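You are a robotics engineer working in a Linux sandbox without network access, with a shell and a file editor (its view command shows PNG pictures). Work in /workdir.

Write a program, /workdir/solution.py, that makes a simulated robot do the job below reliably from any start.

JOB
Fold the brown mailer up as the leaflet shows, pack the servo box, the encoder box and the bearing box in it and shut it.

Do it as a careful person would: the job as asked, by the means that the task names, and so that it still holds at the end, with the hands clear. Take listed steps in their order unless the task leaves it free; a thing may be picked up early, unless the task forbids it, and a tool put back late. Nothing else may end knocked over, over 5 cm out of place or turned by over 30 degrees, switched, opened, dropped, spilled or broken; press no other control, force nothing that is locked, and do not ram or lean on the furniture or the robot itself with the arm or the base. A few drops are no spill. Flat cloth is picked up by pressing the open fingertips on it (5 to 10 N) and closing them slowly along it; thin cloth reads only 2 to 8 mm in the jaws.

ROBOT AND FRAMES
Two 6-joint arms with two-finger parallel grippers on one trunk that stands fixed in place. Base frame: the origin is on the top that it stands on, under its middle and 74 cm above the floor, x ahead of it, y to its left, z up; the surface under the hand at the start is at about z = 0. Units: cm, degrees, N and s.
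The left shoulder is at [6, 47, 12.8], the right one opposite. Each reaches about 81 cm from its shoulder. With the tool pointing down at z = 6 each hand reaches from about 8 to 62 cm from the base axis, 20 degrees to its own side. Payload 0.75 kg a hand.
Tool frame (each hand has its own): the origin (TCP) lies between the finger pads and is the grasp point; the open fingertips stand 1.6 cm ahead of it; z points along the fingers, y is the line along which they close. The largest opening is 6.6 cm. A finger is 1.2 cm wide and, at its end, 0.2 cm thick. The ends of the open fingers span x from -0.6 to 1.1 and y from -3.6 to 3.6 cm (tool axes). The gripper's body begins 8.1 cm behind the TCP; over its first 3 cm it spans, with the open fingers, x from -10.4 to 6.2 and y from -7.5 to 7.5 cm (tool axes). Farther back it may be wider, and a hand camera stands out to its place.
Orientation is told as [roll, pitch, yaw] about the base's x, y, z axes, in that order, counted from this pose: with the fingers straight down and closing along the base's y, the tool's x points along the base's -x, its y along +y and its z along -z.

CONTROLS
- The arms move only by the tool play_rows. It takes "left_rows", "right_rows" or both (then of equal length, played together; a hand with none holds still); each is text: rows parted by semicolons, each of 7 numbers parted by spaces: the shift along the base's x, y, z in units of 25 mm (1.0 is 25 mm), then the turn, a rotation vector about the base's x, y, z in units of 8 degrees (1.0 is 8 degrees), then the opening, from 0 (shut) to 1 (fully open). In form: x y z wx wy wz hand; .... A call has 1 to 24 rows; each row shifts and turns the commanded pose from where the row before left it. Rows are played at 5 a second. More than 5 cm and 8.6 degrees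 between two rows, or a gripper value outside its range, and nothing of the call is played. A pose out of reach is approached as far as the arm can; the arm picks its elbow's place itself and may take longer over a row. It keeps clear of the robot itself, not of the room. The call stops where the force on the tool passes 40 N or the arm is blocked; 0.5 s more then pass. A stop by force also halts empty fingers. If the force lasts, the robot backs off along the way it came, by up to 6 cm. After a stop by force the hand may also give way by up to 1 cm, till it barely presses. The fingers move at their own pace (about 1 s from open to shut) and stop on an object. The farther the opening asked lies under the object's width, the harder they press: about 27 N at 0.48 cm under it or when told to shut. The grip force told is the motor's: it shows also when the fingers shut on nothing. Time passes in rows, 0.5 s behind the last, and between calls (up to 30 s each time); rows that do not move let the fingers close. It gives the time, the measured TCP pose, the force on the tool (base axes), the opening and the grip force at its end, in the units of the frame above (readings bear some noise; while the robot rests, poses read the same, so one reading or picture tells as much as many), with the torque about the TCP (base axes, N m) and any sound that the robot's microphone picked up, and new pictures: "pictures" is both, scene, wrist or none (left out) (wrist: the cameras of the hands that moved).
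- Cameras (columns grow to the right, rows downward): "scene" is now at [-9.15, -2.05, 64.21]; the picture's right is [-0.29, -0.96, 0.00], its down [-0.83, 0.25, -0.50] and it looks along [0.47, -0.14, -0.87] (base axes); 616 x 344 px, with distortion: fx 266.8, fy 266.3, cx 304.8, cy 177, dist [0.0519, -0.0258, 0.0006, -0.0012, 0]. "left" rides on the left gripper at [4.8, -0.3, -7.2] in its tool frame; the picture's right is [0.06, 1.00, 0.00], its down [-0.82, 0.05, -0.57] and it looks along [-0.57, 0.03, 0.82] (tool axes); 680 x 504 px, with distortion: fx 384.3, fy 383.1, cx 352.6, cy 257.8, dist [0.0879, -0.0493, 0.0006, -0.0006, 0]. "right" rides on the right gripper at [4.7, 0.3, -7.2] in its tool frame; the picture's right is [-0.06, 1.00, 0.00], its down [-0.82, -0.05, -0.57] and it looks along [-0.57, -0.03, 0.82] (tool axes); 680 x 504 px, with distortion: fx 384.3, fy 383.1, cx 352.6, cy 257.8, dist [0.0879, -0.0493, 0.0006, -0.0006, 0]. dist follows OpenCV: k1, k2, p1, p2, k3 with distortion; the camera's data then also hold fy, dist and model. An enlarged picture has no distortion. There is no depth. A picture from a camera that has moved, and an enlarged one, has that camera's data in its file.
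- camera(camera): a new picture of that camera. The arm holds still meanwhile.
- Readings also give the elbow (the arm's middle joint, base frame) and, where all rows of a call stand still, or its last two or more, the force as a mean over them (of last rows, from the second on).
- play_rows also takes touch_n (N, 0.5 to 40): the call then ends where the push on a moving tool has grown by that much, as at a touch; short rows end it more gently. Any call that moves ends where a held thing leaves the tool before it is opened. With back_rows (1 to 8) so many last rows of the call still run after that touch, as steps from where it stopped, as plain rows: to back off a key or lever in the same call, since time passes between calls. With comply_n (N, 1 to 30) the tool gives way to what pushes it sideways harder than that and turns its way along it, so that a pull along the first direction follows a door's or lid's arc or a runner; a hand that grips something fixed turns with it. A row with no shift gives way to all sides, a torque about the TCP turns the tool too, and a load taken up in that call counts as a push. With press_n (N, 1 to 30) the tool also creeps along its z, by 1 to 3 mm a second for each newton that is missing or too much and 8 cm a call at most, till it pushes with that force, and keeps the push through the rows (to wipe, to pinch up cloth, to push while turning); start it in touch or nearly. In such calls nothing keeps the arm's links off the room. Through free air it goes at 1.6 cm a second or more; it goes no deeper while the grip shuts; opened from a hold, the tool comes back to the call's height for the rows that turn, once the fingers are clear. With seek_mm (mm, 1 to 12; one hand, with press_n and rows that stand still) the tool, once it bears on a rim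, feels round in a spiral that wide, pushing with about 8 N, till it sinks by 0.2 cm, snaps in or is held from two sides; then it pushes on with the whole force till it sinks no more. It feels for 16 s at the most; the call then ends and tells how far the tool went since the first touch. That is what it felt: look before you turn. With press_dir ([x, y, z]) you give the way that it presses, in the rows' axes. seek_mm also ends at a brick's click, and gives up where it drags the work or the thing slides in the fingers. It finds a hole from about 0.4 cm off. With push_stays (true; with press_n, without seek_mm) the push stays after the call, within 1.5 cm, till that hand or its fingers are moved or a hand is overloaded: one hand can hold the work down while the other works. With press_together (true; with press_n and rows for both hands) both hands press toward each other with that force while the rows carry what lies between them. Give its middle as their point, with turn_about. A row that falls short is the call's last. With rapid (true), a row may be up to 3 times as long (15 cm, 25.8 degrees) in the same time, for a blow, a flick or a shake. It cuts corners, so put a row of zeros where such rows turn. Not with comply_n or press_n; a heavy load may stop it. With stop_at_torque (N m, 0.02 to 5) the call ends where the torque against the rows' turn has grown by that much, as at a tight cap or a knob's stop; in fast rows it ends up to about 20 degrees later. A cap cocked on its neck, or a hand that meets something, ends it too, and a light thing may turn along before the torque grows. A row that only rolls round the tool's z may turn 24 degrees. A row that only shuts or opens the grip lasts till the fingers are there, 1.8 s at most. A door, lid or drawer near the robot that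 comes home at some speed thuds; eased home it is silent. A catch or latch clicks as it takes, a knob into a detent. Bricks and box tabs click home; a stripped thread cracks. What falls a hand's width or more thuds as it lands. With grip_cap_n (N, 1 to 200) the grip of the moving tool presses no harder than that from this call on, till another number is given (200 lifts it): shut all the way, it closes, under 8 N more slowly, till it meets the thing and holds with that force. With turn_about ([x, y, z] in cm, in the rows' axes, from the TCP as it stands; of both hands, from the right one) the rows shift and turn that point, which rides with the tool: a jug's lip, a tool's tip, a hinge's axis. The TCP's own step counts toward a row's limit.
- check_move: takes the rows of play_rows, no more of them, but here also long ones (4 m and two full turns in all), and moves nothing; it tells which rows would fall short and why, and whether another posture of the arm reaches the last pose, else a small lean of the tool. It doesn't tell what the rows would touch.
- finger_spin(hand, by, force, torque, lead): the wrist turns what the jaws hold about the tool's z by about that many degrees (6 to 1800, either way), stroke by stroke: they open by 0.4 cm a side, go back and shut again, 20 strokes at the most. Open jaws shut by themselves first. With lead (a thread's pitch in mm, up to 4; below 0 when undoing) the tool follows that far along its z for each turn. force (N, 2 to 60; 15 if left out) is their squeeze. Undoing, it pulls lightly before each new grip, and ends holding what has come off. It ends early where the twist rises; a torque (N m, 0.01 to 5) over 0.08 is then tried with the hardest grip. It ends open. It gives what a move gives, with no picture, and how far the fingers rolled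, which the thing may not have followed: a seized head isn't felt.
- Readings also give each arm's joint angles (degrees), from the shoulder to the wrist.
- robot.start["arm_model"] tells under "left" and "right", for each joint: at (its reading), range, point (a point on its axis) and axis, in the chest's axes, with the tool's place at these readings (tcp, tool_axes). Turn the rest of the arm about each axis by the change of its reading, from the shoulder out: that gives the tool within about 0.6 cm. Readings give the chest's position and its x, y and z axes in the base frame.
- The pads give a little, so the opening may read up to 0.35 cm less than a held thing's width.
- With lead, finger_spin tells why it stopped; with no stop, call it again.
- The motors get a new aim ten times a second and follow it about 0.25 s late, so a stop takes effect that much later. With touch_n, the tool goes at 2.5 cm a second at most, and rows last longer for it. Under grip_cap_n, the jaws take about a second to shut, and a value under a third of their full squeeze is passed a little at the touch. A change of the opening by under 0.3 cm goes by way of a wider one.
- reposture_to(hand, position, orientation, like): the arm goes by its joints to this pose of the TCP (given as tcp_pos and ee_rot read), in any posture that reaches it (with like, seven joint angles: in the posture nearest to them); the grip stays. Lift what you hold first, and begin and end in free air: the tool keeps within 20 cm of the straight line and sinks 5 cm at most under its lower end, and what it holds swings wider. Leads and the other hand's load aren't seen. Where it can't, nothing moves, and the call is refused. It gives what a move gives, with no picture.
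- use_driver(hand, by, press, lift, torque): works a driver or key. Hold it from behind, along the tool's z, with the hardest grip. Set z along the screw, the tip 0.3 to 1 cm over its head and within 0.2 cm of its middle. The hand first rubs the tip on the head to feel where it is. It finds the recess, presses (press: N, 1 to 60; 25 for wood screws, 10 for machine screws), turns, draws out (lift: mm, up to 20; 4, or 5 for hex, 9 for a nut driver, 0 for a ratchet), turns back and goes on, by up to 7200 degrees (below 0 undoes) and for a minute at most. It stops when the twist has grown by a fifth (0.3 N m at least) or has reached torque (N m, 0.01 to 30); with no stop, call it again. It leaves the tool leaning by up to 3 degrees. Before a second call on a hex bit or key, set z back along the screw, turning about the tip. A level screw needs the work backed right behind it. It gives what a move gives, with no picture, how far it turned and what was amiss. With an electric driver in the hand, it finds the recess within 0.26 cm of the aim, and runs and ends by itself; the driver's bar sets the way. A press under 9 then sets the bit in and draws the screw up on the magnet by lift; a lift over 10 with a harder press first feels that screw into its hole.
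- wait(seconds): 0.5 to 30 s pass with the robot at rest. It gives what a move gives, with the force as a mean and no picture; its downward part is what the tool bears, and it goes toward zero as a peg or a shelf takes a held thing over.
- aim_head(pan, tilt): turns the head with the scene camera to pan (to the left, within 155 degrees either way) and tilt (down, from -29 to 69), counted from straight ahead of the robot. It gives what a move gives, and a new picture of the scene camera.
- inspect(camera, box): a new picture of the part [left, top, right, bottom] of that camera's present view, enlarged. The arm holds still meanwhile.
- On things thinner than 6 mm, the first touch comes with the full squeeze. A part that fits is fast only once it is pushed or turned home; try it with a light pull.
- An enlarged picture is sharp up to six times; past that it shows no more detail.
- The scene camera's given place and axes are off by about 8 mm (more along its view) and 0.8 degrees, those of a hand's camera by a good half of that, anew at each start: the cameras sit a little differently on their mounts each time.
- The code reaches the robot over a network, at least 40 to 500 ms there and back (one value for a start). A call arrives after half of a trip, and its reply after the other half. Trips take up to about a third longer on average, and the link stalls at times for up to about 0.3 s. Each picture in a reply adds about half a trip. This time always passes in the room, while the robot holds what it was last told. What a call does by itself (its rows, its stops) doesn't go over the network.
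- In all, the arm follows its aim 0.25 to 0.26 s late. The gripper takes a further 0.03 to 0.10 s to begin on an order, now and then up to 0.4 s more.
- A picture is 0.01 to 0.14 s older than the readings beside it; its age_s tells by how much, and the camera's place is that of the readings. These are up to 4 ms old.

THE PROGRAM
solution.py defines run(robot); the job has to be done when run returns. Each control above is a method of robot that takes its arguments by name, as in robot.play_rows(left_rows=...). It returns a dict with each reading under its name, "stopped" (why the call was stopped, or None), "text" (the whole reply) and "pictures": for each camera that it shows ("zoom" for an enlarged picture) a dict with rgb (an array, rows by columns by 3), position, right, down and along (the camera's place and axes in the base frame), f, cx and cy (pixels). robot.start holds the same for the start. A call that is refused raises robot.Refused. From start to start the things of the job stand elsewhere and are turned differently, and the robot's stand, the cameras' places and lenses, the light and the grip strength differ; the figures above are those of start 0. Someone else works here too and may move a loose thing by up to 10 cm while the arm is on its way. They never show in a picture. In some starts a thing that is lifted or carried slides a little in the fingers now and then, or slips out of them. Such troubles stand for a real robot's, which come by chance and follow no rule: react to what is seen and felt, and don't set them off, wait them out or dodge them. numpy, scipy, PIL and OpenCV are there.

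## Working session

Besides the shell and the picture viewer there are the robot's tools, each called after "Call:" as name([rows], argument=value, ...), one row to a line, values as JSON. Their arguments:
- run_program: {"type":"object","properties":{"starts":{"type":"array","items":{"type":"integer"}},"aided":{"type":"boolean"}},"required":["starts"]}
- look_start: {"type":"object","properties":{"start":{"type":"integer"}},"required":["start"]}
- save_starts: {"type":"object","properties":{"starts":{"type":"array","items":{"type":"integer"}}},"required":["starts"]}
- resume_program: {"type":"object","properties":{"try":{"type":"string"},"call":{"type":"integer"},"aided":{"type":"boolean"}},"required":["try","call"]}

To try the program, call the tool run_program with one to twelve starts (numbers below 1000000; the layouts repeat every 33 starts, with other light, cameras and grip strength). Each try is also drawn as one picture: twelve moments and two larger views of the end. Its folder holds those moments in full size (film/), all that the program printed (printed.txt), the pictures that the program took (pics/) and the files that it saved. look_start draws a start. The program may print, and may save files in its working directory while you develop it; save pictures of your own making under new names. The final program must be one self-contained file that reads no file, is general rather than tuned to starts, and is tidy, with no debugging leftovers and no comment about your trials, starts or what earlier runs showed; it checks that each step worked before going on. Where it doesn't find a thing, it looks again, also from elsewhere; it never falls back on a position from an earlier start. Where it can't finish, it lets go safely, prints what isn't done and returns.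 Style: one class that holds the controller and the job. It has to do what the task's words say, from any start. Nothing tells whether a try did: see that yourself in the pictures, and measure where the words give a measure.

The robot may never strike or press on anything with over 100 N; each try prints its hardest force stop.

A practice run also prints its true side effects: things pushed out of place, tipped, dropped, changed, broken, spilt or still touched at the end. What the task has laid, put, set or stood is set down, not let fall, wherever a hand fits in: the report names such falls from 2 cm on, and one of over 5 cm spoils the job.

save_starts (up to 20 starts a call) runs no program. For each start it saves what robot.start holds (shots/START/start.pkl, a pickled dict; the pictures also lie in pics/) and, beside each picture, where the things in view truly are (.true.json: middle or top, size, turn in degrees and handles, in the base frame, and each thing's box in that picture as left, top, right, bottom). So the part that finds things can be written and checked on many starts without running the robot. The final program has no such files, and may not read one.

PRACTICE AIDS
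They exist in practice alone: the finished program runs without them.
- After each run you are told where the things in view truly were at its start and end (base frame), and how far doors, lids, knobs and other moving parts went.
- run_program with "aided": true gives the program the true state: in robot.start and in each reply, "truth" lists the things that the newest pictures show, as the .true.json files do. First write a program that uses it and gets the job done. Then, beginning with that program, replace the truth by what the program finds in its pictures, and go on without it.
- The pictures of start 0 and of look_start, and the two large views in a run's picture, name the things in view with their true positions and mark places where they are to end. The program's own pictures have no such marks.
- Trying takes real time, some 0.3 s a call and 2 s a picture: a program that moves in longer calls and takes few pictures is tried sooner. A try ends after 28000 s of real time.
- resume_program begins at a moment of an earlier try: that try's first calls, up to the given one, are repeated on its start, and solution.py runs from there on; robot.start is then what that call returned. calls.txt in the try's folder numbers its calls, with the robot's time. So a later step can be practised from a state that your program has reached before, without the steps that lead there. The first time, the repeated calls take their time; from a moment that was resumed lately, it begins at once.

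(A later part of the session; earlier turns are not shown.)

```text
truly, at the end (base frame, cm): brown mailer middle [23.8, -2.9, 0.2], turned 91.0 degrees; servo box middle [24.5, -8.2, 1.2], turned 1.0 degrees; brown mailer inside top [23.4, -2.9, 0.3], turned 91.0 degrees; encoder box middle [24.9, -2.8, 1.1], turned 0.0 degrees; bearing box middle [24.6, 2.6, 1.1], turned 1.0 degrees; brown mailer left wall top middle [24.0, -13.4, 7.5], turned to 83.3 degrees (shut 90.0, open 0.0); brown mailer left outer wall middle [24.0, -13.8, 3.8], turned to 89.7 degrees (shut 90.0, open 0.0); brown mailer left inner wall middle [24.0, -13.1, 3.9], turned to 96.1 degrees (shut 90.0, open 0.0); brown mailer left lid wing middle [24.0, -12.5, 4.5], turned to 92.6 degrees (shut 90.0, open 0.0); brown mailer right wall top middle [23.6, 7.6, 7.5], turned to 80.1 degrees (shut 90.0, open 0.0); brown mailer right outer wall middle [23.6, 7.9, 3.8], turned to 89.7 degrees (shut 90.0, open 0.0); brown mailer right inner wall middle [23.6, 7.2, 4.0], turned to 99.3 degrees (shut 90.0, open 0.0); brown mailer right lid wing middle [23.6, 6.8, 4.5], turned to 90.3 degrees (shut 90.0, open 0.0); brown mailer lid middle [23.8, -2.9, 7.2], turned to 91.0 degrees (shut 90.0, open 0.0); brown mailer front wall middle [30.5, -2.8, 3.8], turned to 89.2 degrees (shut 90.0, open 0.0); brown mailer tuck flap middle [30.2, -2.8, 3.7], turned to 88.7 degrees (shut 90.0, open 0.0)
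truly, parts that move: brown mailer left front ear turns from 90 (shut) to 0 (open) degrees: -0 at the start, -67.3 to 150.7 on the way, 89.6 at the end; brown mailer left outer wall turns from 90 (shut) to 0 (open) degrees: 0 at the start, -0.1 to 90.3 on the way, 89.7 at the end; brown mailer front wall turns from 90 (shut) to 0 (open) degrees: 0 at the start, -1.7 to 159.2 on the way, 89.2 at the end; brown mailer left wall top turns from 90 (shut) to 0 (open) degrees: 0 at the start, -0.1 to 99.7 on the way, 83.3 at the end; brown mailer left inner wall turns from 90 (shut) to 0 (open) degrees: 0 at the start, -0.1 to 109.5 on the way, 96.1 at the end; brown mailer left back ear turns from 90 (shut) to 0 (open) degrees: 0 at the start, -57.8 to 146.5 on the way, 89.6 at the end; brown mailer right inner wall turns from 90 (shut) to 0 (open) degrees: 0 at the start, 0 to 110.1 on the way, 99.3 at the end; brown mailer back wall turns from 90 (shut) to 0 (open) degrees: -0 at the start, -1.4 to 155.8 on the way, 91 at the end
The mailer is folded, packed and shut.

start 73: the program ran to its end; ended at 254 s after 112 calls; force stops 0; side effects: none; picture: runs/080_start73/film.png
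truly, at the start (base frame, cm): brown mailer middle [14.7, 15.3, 0.2], turned 107.0 degrees; servo box middle [24.1, -34.7, 0.9], turned 23.0 degrees; brown mailer inside top [14.3, 15.2, 0.3], turned 107.0 degrees; encoder box middle [26.7, 40.9, 0.8], turned -166.0 degrees; bearing box middle [31.2, 25.5, 0.8], turned 90.0 degrees; brown mailer right front ear middle [20.5, 31.2, 0.2], turned to -0.0 degrees (shut 90.0, open 0.0); brown mailer front wall middle [24.5, 18.2, 0.2], turned to 0.0 degrees (shut 90.0, open 0.0); brown mailer right outer wall middle [10.5, 29.2, 0.2], turned to -0.0 degrees (shut 90.0, open 0.0); brown mailer right wall top middle [9.3, 33.0, 0.2], turned to 0.0 degrees (shut 90.0, open 0.0); brown mailer right inner wall middle [8.2, 36.8, 0.2], turned to 0.0 degrees (shut 90.0, open 0.0); brown mailer left front ear middle [28.3, 5.3, 0.2], turned to -0.0 degrees (shut 90.0, open 0.0)
truly, at the end (base frame, cm): brown mailer middle [14.7, 15.3, 0.2], turned 107.0 degrees; servo box middle [24.1, -34.7, 0.9], turned 23.0 degrees; brown mailer inside top [14.3, 15.2, 0.3], turned 107.0 degrees; encoder box middle [26.7, 40.9, 0.8], turned -166.0 degrees; bearing box middle [27.3, 50.3, 0.8], turned 1.0 degrees; brown mailer right front ear middle [20.5, 31.2, 0.2], turned to -0.0 degrees (shut 90.0, open 0.0); brown mailer right inner wall middle [8.2, 36.8, 0.2], turned to 0.0 degrees (shut 90.0, open 0.0); brown mailer right wall top middle [9.3, 33.0, 0.2], turned to 0.0 degrees (shut 90.0, open 0.0); brown mailer right outer wall middle [10.5, 29.2, 0.2], turned to -0.0 degrees (shut 90.0, open 0.0); brown mailer front wall middle [24.5, 18.2, 0.2], turned to 0.0 degrees (shut 90.0, open 0.0); brown mailer right back ear middle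 [1.0, 25.3, 0.2], turned to 0.0 degrees (shut 90.0, open 0.0); brown mailer left inner wall middle [21.1, -6.2, 0.2], turned to 0.0 degrees (shut 90.0, open 0.0); brown mailer left front ear middle [28.3, 5.3, 0.2], turned to -0.0 degrees (shut 90.0, open 0.0); brown mailer back wall middle [4.8, 12.3, 0.2], turned to -0.0 degrees (shut 90.0, open 0.0)
truly, parts that move: brown mailer right front ear turns from 90 (shut) to 0 (open) degrees: -0 at the start, -0 to -0 on the way, -0 at the end; brown mailer front wall turns from 90 (shut) to 0 (open) degrees: 0 at the start, 0 to 0 on the way, 0 at the end; brown mailer right outer wall turns from 90 (shut) to 0 (open) degrees: -0 at the start, -0 to -0 on the way, -0 at the end; brown mailer right wall top turns from 90 (shut) to 0 (open) degrees: 0 at the start, 0 to 0 on the way, 0 at the end; brown mailer right inner wall turns from 90 (shut) to 0 (open) degrees: 0 at the start, 0 to 0 on the way, 0 at the end; brown mailer left front ear turns from 90 (shut) to 0 (open) degrees: -0 at the start, -0 to -0 on the way, -0 at the end; brown mailer right back ear turns from 90 (shut) to 0 (open) degrees: 0 at the start, 0 to 0 on the way, 0 at the end; brown mailer back wall turns from 90 (shut) to 0 (open) degrees: -0 at the start, -0 to -0 on the way, -0 at the end
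Trying to clear the boxes away: the bearing box is no longer where it was.
Trying to clear the boxes away: the bearing box is no longer where it was.
Trying to clear the boxes away: the bearing box is no longer where it was.
Trying to clear the boxes away: the bearing box is no longer where it was.
Trying to clear the boxes away: the bearing box is no longer where it was.
Trying to clear the boxes away: the bearing box is no longer where it was.
Stopped, could not clear the boxes away. Not done: making room on the table, raising the front and back wall, folding the ears, locking the side walls, folding the lid's flaps, packing the boxes, shutting the lid.

start 76: the program ran to its end; ended at 637 s after 254 calls; force stops 2, the hardest at 40 N; side effects: spares on the floor; picture: runs/080_start76/film.png
truly, at the start (base frame, cm): brown mailer middle [16.7, -12.8, 0.2], turned 75.0 degrees; servo box middle [20.8, -47.6, 0.9], turned 126.0 degrees; brown mailer inside top [16.3, -12.7, 0.3], turned 75.0 degrees; encoder box middle [24.7, 35.5, 0.8], turned 27.0 degrees; bearing box middle [17.0, 21.7, 0.8], turned -72.0 degrees; brown mailer right front ear middle [30.1, -2.5, 0.2], turned to -0.0 degrees (shut 90.0, open 0.0); brown mailer right inner wall middle [22.7, 8.8, 0.2], turned to 0.0 degrees (shut 90.0, open 0.0); brown mailer right wall top middle [21.6, 5.0, 0.2], turned to 0.0 degrees (shut 90.0, open 0.0); brown mailer right outer wall middle [20.5, 1.2, 0.2], turned to -0.0 degrees (shut 90.0, open 0.0); brown mailer front wall middle [26.6, -15.5, 0.2], turned to 0.0 degrees (shut 90.0, open 0.0); brown mailer right back ear middle [10.5, 2.9, 0.2], turned to 0.0 degrees (shut 90.0, open 0.0); brown mailer left front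 ear middle [22.9, -28.5, 0.2], turned to -0.0 degrees (shut 90.0, open 0.0); brown mailer left outer wall middle [12.8, -26.8, 0.2], turned to 0.0 degrees (shut 90.0, open 0.0); brown mailer left wall top middle [11.7, -30.6, 0.2], turned to 0.0 degrees (shut 90.0, open 0.0); brown mailer left inner wall middle [10.7, -34.4, 0.2], turned to 0.0 degrees (shut 90.0, open 0.0); brown mailer back wall middle [6.7, -10.0, 0.2], turned to -0.0 degrees (shut 90.0, open 0.0)
truly, at the end (base frame, cm): brown mailer middle [37.0, -41.0, -67.4], turned -59.0 degrees; servo box middle [27.4, -52.4, 0.9], turned 179.0 degrees; encoder box middle [28.9, 49.6, 0.8], turned -1.0 degrees; bearing box middle [28.8, 40.6, 0.8], turned -1.0 degrees
truly, parts that move: brown mailer right front ear turns from 90 (shut) to 0 (open) degrees: -0 at the start, -0 to -0 on the way, -0 at the end; brown mailer right inner wall turns from 90 (shut) to 0 (open) degrees: 0 at the start, 0 to 0.3 on the way, 0.3 at the end; brown mailer right wall top turns from 90 (shut) to 0 (open) degrees: 0 at the start, 0 to 1.4 on the way, 0.2 at the end; brown mailer right outer wall turns from 90 (shut) to 0 (open) degrees: -0 at the start, -2.2 to 0.6 on the way, -0.6 at the end; brown mailer front wall turns from 90 (shut) to 0 (open) degrees: 0 at the start, -2.3 to 0.1 on the way, 0 at the end; brown mailer right back ear turns from 90 (shut) to 0 (open) degrees: 0 at the start, -36.6 to 26 on the way, -14.8 at the end; brown mailer left front ear turns from 90 (shut) to 0 (open) degrees: -0 at the start, -0 to 1.3 on the way, 1.1 at the end; brown mailer left outer wall turns from 90 (shut) to 0 (open) degrees: 0 at the start, -0.1 to 2.4 on the way, 0.5 at the end
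Trying to fold the back wall up: stopped in row 12 (right hand): the force on the tool passed its limit at 40 N (the readings are from after the stop); the commanded pose is now the measured one.
Trying to fold the back wall up: stopped in row 1 (right hand): the force on the tool passed its limit at 40 N (the readings are from after the stop); the commanded pose is now the measured one.
Trying to fold the front wall up: the mailer is not seen as it should be.
Trying to fold the front wall up: the mailer is not seen as it should be.
Stopped, the mailer is not seen as it should be. Not done: raising the front and back wall, folding the ears, locking the side walls, folding the lid's flaps, packing the boxes, shutting the lid.

start 51: the program ran to its end; ended at 1534 s after 662 calls; force stops 0; side effects: none; picture: runs/080_start51/film.png
truly, at the start (base frame, cm): brown mailer middle [21.1, -5.9, 0.2], turned 108.0 degrees; servo box middle [21.4, -45.8, 0.9], turned -12.0 degrees; brown mailer inside top [20.7, -6.0, 0.3], turned 108.0 degrees; encoder box middle [22.3, 29.8, 0.8], turned 150.0 degrees; bearing box middle [3.5, 23.1, 0.8], turned -82.0 degrees; brown mailer left front ear middle [34.9, -15.6, 0.2], turned to -0.0 degrees (shut 90.0, open 0.0); brown mailer left outer wall middle [25.6, -19.7, 0.2], turned to 0.0 degrees (shut 90.0, open 0.0); brown mailer left wall top middle [26.8, -23.4, 0.2], turned to 0.0 degrees (shut 90.0, open 0.0); brown mailer front wall middle [30.9, -2.7, 0.2], turned to 0.0 degrees (shut 90.0, open 0.0); brown mailer left inner wall middle [28.0, -27.2, 0.2], turned to 0.0 degrees (shut 90.0, open 0.0); brown mailer right front ear middle [26.6, 10.1, 0.2], turned to -0.0 degrees (shut 90.0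, open 0.0); brown mailer left back ear middle [15.6, -21.8, 0.2], turned to 0.0 degrees (shut 90.0, open 0.0); brown mailer back wall middle [11.3, -9.0, 0.2], turned to -0.0 degrees (shut 90.0, open 0.0); brown mailer right outer wall middle [16.6, 7.9, 0.2], turned to -0.0 degrees (shut 90.0, open 0.0); brown mailer right wall top middle [15.4, 11.7, 0.2], turned to 0.0 degrees (shut 90.0, open 0.0); brown mailer right inner wall middle [14.2, 15.5, 0.2], turned to 0.0 degrees (shut 90.0, open 0.0)
truly, at the end (base frame, cm): brown mailer middle [23.7, -2.8, 0.2], turned 90.0 degrees; servo box middle [24.6, -8.2, 1.2], turned -1.0 degrees; brown mailer inside top [23.3, -2.8, 0.3], turned 90.0 degrees; encoder box middle [24.4, -2.6, 1.1], turned 180.0 degrees; bearing box middle [24.5, 2.9, 1.1], turned -1.0 degrees; brown mailer left wall top middle [23.7, -13.4, 7.5], turned to 83.5 degrees (shut 90.0, open 0.0); brown mailer left outer wall middle [23.7, -13.7, 3.8], turned to 89.7 degrees (shut 90.0, open 0.0); brown mailer left inner wall middle [23.7, -13.0, 3.9], turned to 95.9 degrees (shut 90.0, open 0.0); brown mailer left lid wing middle [23.7, -12.4, 4.5], turned to 93.2 degrees (shut 90.0, open 0.0); brown mailer right wall top middle [23.8, 7.7, 7.5], turned to 82.5 degrees (shut 90.0, open 0.0); brown mailer right outer wall middle [23.8, 8.0, 3.8], turned to 89.7 degrees (shut 90.0, open 0.0); brown mailer right inner wall middle [23.8, 7.3, 3.9], turned to 96.8 degrees (shut 90.0, open 0.0); brown mailer right lid wing middle [23.7, 6.8, 4.5], turned to 90.7 degrees (shut 90.0, open 0.0); brown mailer lid middle [23.7, -2.8, 7.2], turned to 91.0 degrees (shut 90.0, open 0.0); brown mailer front wall middle [30.5, -2.9, 3.8], turned to 88.8 degrees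 (shut 90.0, open 0.0); brown mailer tuck flap middle [30.1, -2.9, 3.7], turned to 88.7 degrees (shut 90.0, open 0.0)
truly, parts that move: brown mailer left front ear turns from 90 (shut) to 0 (open) degrees: -0 at the start, -69.6 to 151.4 on the way, 89.6 at the end; brown mailer left outer wall turns from 90 (shut) to 0 (open) degrees: 0 at the start, -0.1 to 90.3 on the way, 89.7 at the end; brown mailer left wall top turns from 90 (shut) to 0 (open) degrees: 0 at the start, 0 to 99.6 on the way, 83.5 at the end; brown mailer front wall turns from 90 (shut) to 0 (open) degrees: 0 at the start, -1.7 to 159.8 on the way, 88.8 at the end; brown mailer left inner wall turns from 90 (shut) to 0 (open) degrees: 0 at the start, -0.1 to 109.4 on the way, 95.9 at the end; brown mailer right front ear turns from 90 (shut) to 0 (open) degrees: -0 at the start, -69.6 to 148.9 on the way, 89.6 at the end; brown mailer left back ear turns from 90 (shut) to 0 (open) degrees: 0 at the start, -60.9 to 151 on the way, 89.6 at the end; brown mailer back wall turns from 90 (shut) to 0 (open) degrees: -0 at the start, -1.1 to 156.7 on the way, 91 at the end
Trying to pack the servo box: the servo box is no longer where it was.
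The mailer is folded, packed and shut.

start 61: the program ran to its end; ended at 1455 s after 601 calls; force stops 0; side effects: none; picture: runs/080_start61/film.png
truly, at the start (base frame, cm): brown mailer middle [20.6, -9.6, 0.2], turned 81.0 degrees; servo box middle [24.6, -50.9, 0.9], turned -162.0 degrees; brown mailer inside top [20.2, -9.6, 0.3], turned 81.0 degrees; encoder box middle [33.0, 25.4, 0.8], turned 109.0 degrees; bearing box middle [9.4, 24.9, 0.8], turned -29.0 degrees; brown mailer right front ear middle [32.7, 2.2, 0.2], turned to -0.0 degrees (shut 90.0, open 0.0); brown mailer right wall top middle [23.4, 8.6, 0.2], turned to 0.0 degrees (shut 90.0, open 0.0); brown mailer right inner wall middle [23.9, 12.5, 0.2], turned to 0.0 degrees (shut 90.0, open 0.0); brown mailer right outer wall middle [22.8, 4.7, 0.2], turned to -0.0 degrees (shut 90.0, open 0.0); brown mailer left front ear middle [28.7, -24.5, 0.2], turned to -0.0 degrees (shut 90.0, open 0.0); brown mailer front wall middle [30.8, -11.2, 0.2], turned to 0.0 degrees (shut 90.0, open 0.0); brown mailer left wall top middle [17.9, -27.9, 0.2], turned to 0.0 degrees (shut 90.0, open 0.0); brown mailer left inner wall middle [17.3, -31.8, 0.2], turned to 0.0 degrees (shut 90.0, open 0.0); brown mailer left outer wall middle [18.5, -24.0, 0.2], turned to 0.0 degrees (shut 90.0, open 0.0); brown mailer right back ear middle [12.6, 5.2, 0.2], turned to 0.0 degrees (shut 90.0, open 0.0); brown mailer back wall middle [10.4, -8.1, 0.2], turned to -0.0 degrees (shut 90.0, open 0.0)
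truly, at the end (base frame, cm): brown mailer middle [24.3, -2.6, 0.2], turned 91.0 degrees; servo box middle [25.1, -8.1, 1.2], turned -179.0 degrees; brown mailer inside top [23.9, -2.6, 0.3], turned 91.0 degrees; encoder box middle [25.2, -2.4, 1.1], turned -179.0 degrees; bearing box middle [25.2, 2.9, 1.1], turned 2.0 degrees; brown mailer left wall top middle [24.5, -13.1, 7.5], turned to 86.3 degrees (shut 90.0, open 0.0); brown mailer left outer wall middle [24.5, -13.5, 3.8], turned to 89.6 degrees (shut 90.0, open 0.0); brown mailer left inner wall middle [24.5, -12.7, 3.9], turned to 93.1 degrees (shut 90.0, open 0.0); brown mailer left lid wing middle [24.4, -12.2, 4.5], turned to 93.1 degrees (shut 90.0, open 0.0); brown mailer right wall top middle [24.1, 7.9, 7.5], turned to 82.0 degrees (shut 90.0, open 0.0); brown mailer right outer wall middle [24.1, 8.2, 3.8], turned to 89.7 degrees (shut 90.0, open 0.0); brown mailer right inner wall middle [24.1, 7.5, 3.9], turned to 97.4 degrees (shut 90.0, open 0.0); brown mailer right lid wing middle [24.1, 6.9, 4.5], turned to 94.0 degrees (shut 90.0, open 0.0); brown mailer lid middle [24.3, -2.6, 7.2], turned to 91.0 degrees (shut 90.0, open 0.0); brown mailer front wall middle [31.0, -2.5, 3.8], turned to 89.2 degrees (shut 90.0, open 0.0); brown mailer tuck flap middle [30.7, -2.5, 3.7], turned to 88.7 degrees (shut 90.0, open 0.0)
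truly, parts that move: brown mailer right front ear turns from 90 (shut) to 0 (open) degrees: -0 at the start, -70.9 to 148.1 on the way, 89.6 at the end; brown mailer right wall top turns from 90 (shut) to 0 (open) degrees: 0 at the start, 0 to 99.4 on the way, 82 at the end; brown mailer right inner wall turns from 90 (shut) to 0 (open) degrees: 0 at the start, 0 to 109.8 on the way, 97.4 at the end; brown mailer right outer wall turns from 90 (shut) to 0 (open) degrees: -0 at the start, -1.2 to 90.3 on the way, 89.7 at the end; brown mailer left front ear turns from 90 (shut) to 0 (open) degrees: -0 at the start, -70.9 to 150.5 on the way, 89.6 at the end; brown mailer front wall turns from 90 (shut) to 0 (open) degrees: 0 at the start, -1.8 to 160.4 on the way, 89.2 at the end; brown mailer left wall top turns from 90 (shut) to 0 (open) degrees: 0 at the start, 0 to 99.4 on the way, 86.3 at the end; brown mailer left inner wall turns from 90 (shut) to 0 (open) degrees: 0 at the start, -0.1 to 110.8 on the way, 93.1 at the end
The mailer is folded, packed and shut.
```

```bash
cd /workdir
for s in 31 76; do echo == $s; awk '{printf "%s:%s:%s ", $1,$2,substr($4,1,4)} END{print ""}' runs/080_start$s/calls.txt | tr ' ' '\n' | tail -n +150 | tr '\n' ' '; ls runs/080_start$s/pics | grep png | tail -22 | tr '\n' ' '; echo; done; ls runs/080_start73/pics | grep png | tail -32 | tr '\n' ' '; echo;  ls runs/080_start32/pics | grep png | tail -14 | tr '\n' ' '
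```

```text
== 31
150:375.2:play 151:379.9:play 152:400.8:wait 153:406.1:play 154:408.9:play 155:411.0:play 156:412.6:play 157:414.2:play 158:414.8:insp 159:419.8:play 160:422.3:repo 161:426.4:play 162:427.8:play 163:429.2:play 164:432.2:play 165:433.6:play 166:435.0:play 167:438.4:play 168:438.9:insp 169:444.7:play 170:445.2:insp 171:448.4:play 172:448.9:insp 173:451.4:play 174:453.0:play 175:454.6:play 176:456.8:play 177:458.3:play 178:459.9:play 179:460.4:insp 180:465.4:play 181:466.6:play 182:468.0:play 183:469.8:play 184:471.4:play 185:473.2:play 186:473.7:insp 187:477.0:play 188:479.2:play 189:480.9:play 190:483.0:play 191:485.9:play 192:490.1:play 193:490.5:insp 194:496.0:play 195:497.2:play 196:498.5:play 197:500.3:play 198:501.9:play 199:503.7:play 200:504.2:insp 201:506.3:play 202:508.5:play 203:510.1:play 204:512.3:play 205:513.9:play 206:518.1:play 207:518.6:insp 208:523.9:play 209:525.1:play 210:526.6:play 211:528.5:play 212:530.1:play 213:531.9:play 214:532.4:insp 215:535.5:play 216:537.8:play 217:539.3:play 218:541.7:play 219:544.1:play 220:548.4:play 221:548.8:insp  116_zoom.png 119_left.png 121_left.png 134_scene.png 135_zoom.png 144_zoom.png 147_zoom.png 150_zoom.png 152_zoom.png 159_zoom.png 179_zoom.png 191_zoom.png 202_zoom.png 205_zoom.png 207_zoom.png 214_zoom.png 222_zoom.png 229_zoom.png 237_zoom.png 244_zoom.png 252_zoom.png 259_zoom.png 
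== 76
150:356.6:play 151:357.9:play 152:359.7:play 153:361.2:play 154:363.0:play 155:363.4:insp 156:366.3:play 157:372.1:play 158:376.6:play 159:397.6:wait 160:402.8:play 161:405.6:play 162:407.7:play 163:409.3:play 164:410.6:play 165:411.1:insp 166:416.2:play 167:418.7:repo 168:422.7:play 169:424.0:play 170:425.4:play 171:428.3:play 172:429.7:play 173:431.0:play 174:434.4:play 175:434.8:insp 176:440.3:play 177:440.8:insp 178:444.1:play 179:444.6:insp 180:447.1:play 181:448.7:play 182:450.2:play 183:452.4:play 184:453.9:play 185:455.5:play 186:455.9:insp 187:461.1:play 188:462.4:play 189:463.7:play 190:465.5:play 191:467.0:play 192:468.8:play 193:469.2:insp 194:472.9:play 195:475.1:play 196:476.6:play 197:478.8:play 198:481.2:play 199:485.4:play 200:485.8:insp 201:491.2:play 202:492.6:play 203:493.9:play 204:495.7:play 205:497.2:play 206:499.0:play 207:499.4:insp 208:502.3:play 209:504.8:repo 210:509.6:play 211:511.0:play 212:513.6:play 213:519.5:play 214:520.6:play 215:521.0:insp 216:522.6:play 217:523.9:play 218:525.1:play 219:526.4:play 220:527.5:play 221:528.7:play 222:530.1:play 223:532.3:play 224:534.4:play 225:536.0:play 226:538.4:play 227:543.2:play 228:545.8:repo 229:548.2:play 230:552.2:play 231:552.6:insp 232:553.9:came 233:573.6:play 234:575.1:play 235:576.5:play 236:578.2:play 237:579.8:play 238:581.6:play 239:582.1:insp 240:582.8:came 241:587.3:play 242:588.8:play 243:591.0:play 244:594.8:play 245:597.5:play 246:598.0:came 247:598.7:insp 248:600.1:came 249:616.8:play 250:619.5:play 251:619.9:came 252:620.6:insp 253:621.9:came 254:636.4:play  158_zoom.png 165_zoom.png 185_zoom.png 197_zoom.png 208_zoom.png 210_zoom.png 213_zoom.png 220_zoom.png 228_zoom.png 235_zoom.png 243_zoom.png 252_zoom.png 269_zoom.png 270_scene.png 277_zoom.png 278_scene.png 284_right.png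 285_zoom.png 286_scene.png 289_right.png 290_zoom.png 291_scene.png 
063_right.png 065_zoom.png 066_scene.png 067_zoom.png 070_left.png 073_scene.png 074_zoom.png 075_zoom.png 078_left.png 081_scene.png 082_zoom.png 083_zoom.png 086_left.png 089_scene.png 090_zoom.png 093_left.png 096_scene.png 097_zoom.png 098_zoom.png 101_left.png 104_scene.png 105_zoom.png 106_zoom.png 109_left.png 111_scene.png 112_zoom.png 113_zoom.png 116_left.png 119_left.png 122_left.png 134_scene.png 135_zoom.png 
669_zoom.png 689_right.png 690_zoom.png 691_scene.png 697_zoom.png 698_scene.png 711_right.png 712_zoom.png 713_scene.png 719_zoom.png 720_scene.png 733_right.png 734_zoom.png 735_scene.png 
```

View /workdir/runs/080_start76/film.png

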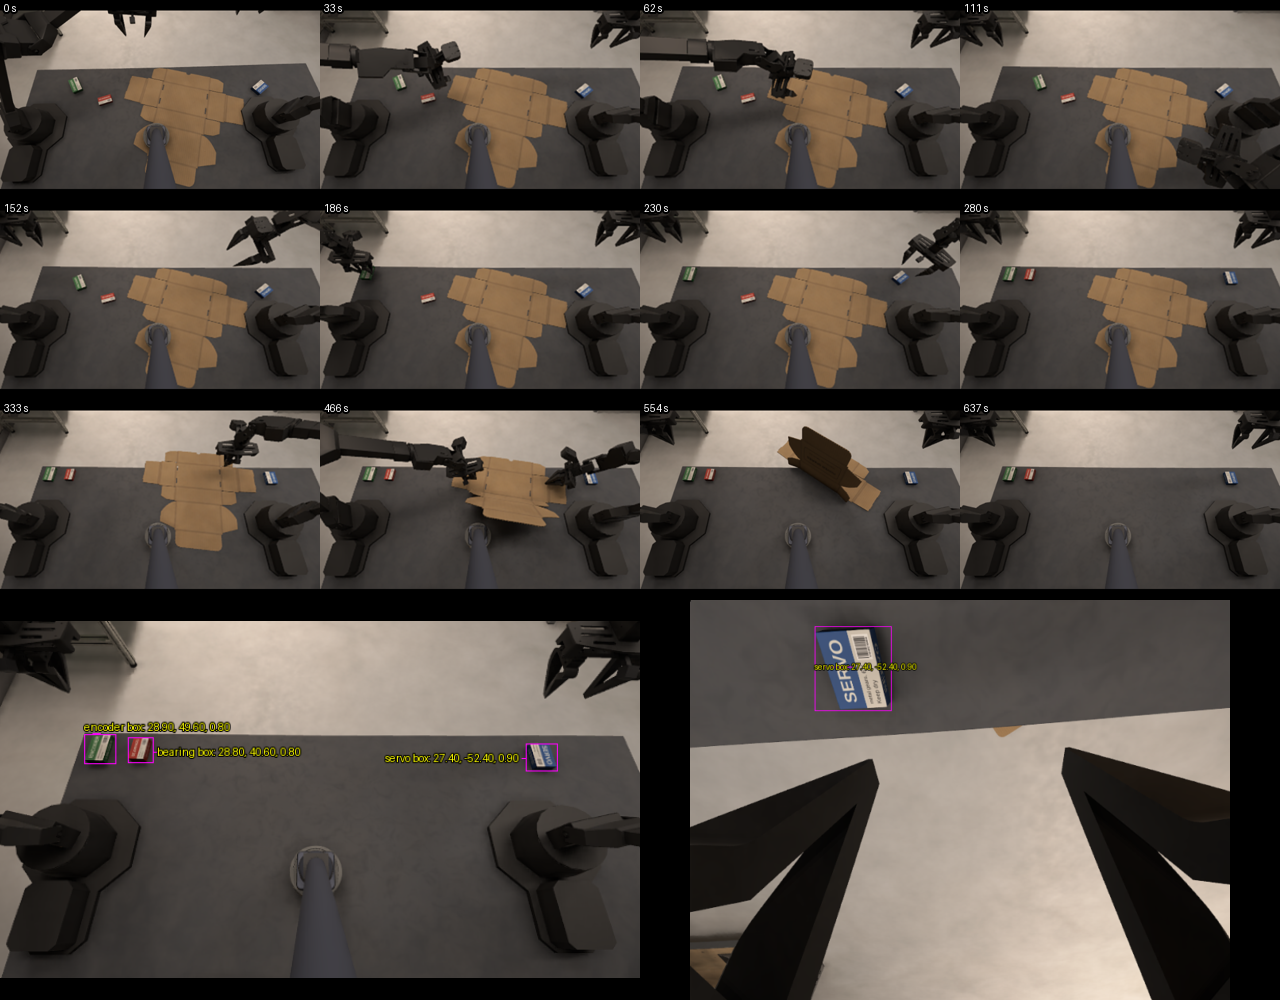

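```bash
cd /workdir; ls; wc -l src/*.py solution.py
```

```text
dev
old
pics
runs
shots
solution.py
src
start0
tools
view
   132 src/00_head.py
    98 src/10_model.py
    92 src/15_vision.py
   284 src/20_motion.py
   345 src/30_sight.py
   599 src/40_skills.py
   214 src/50_boxes.py
     5 src/90_run.py
  1769 solution.py
  3538 total
```

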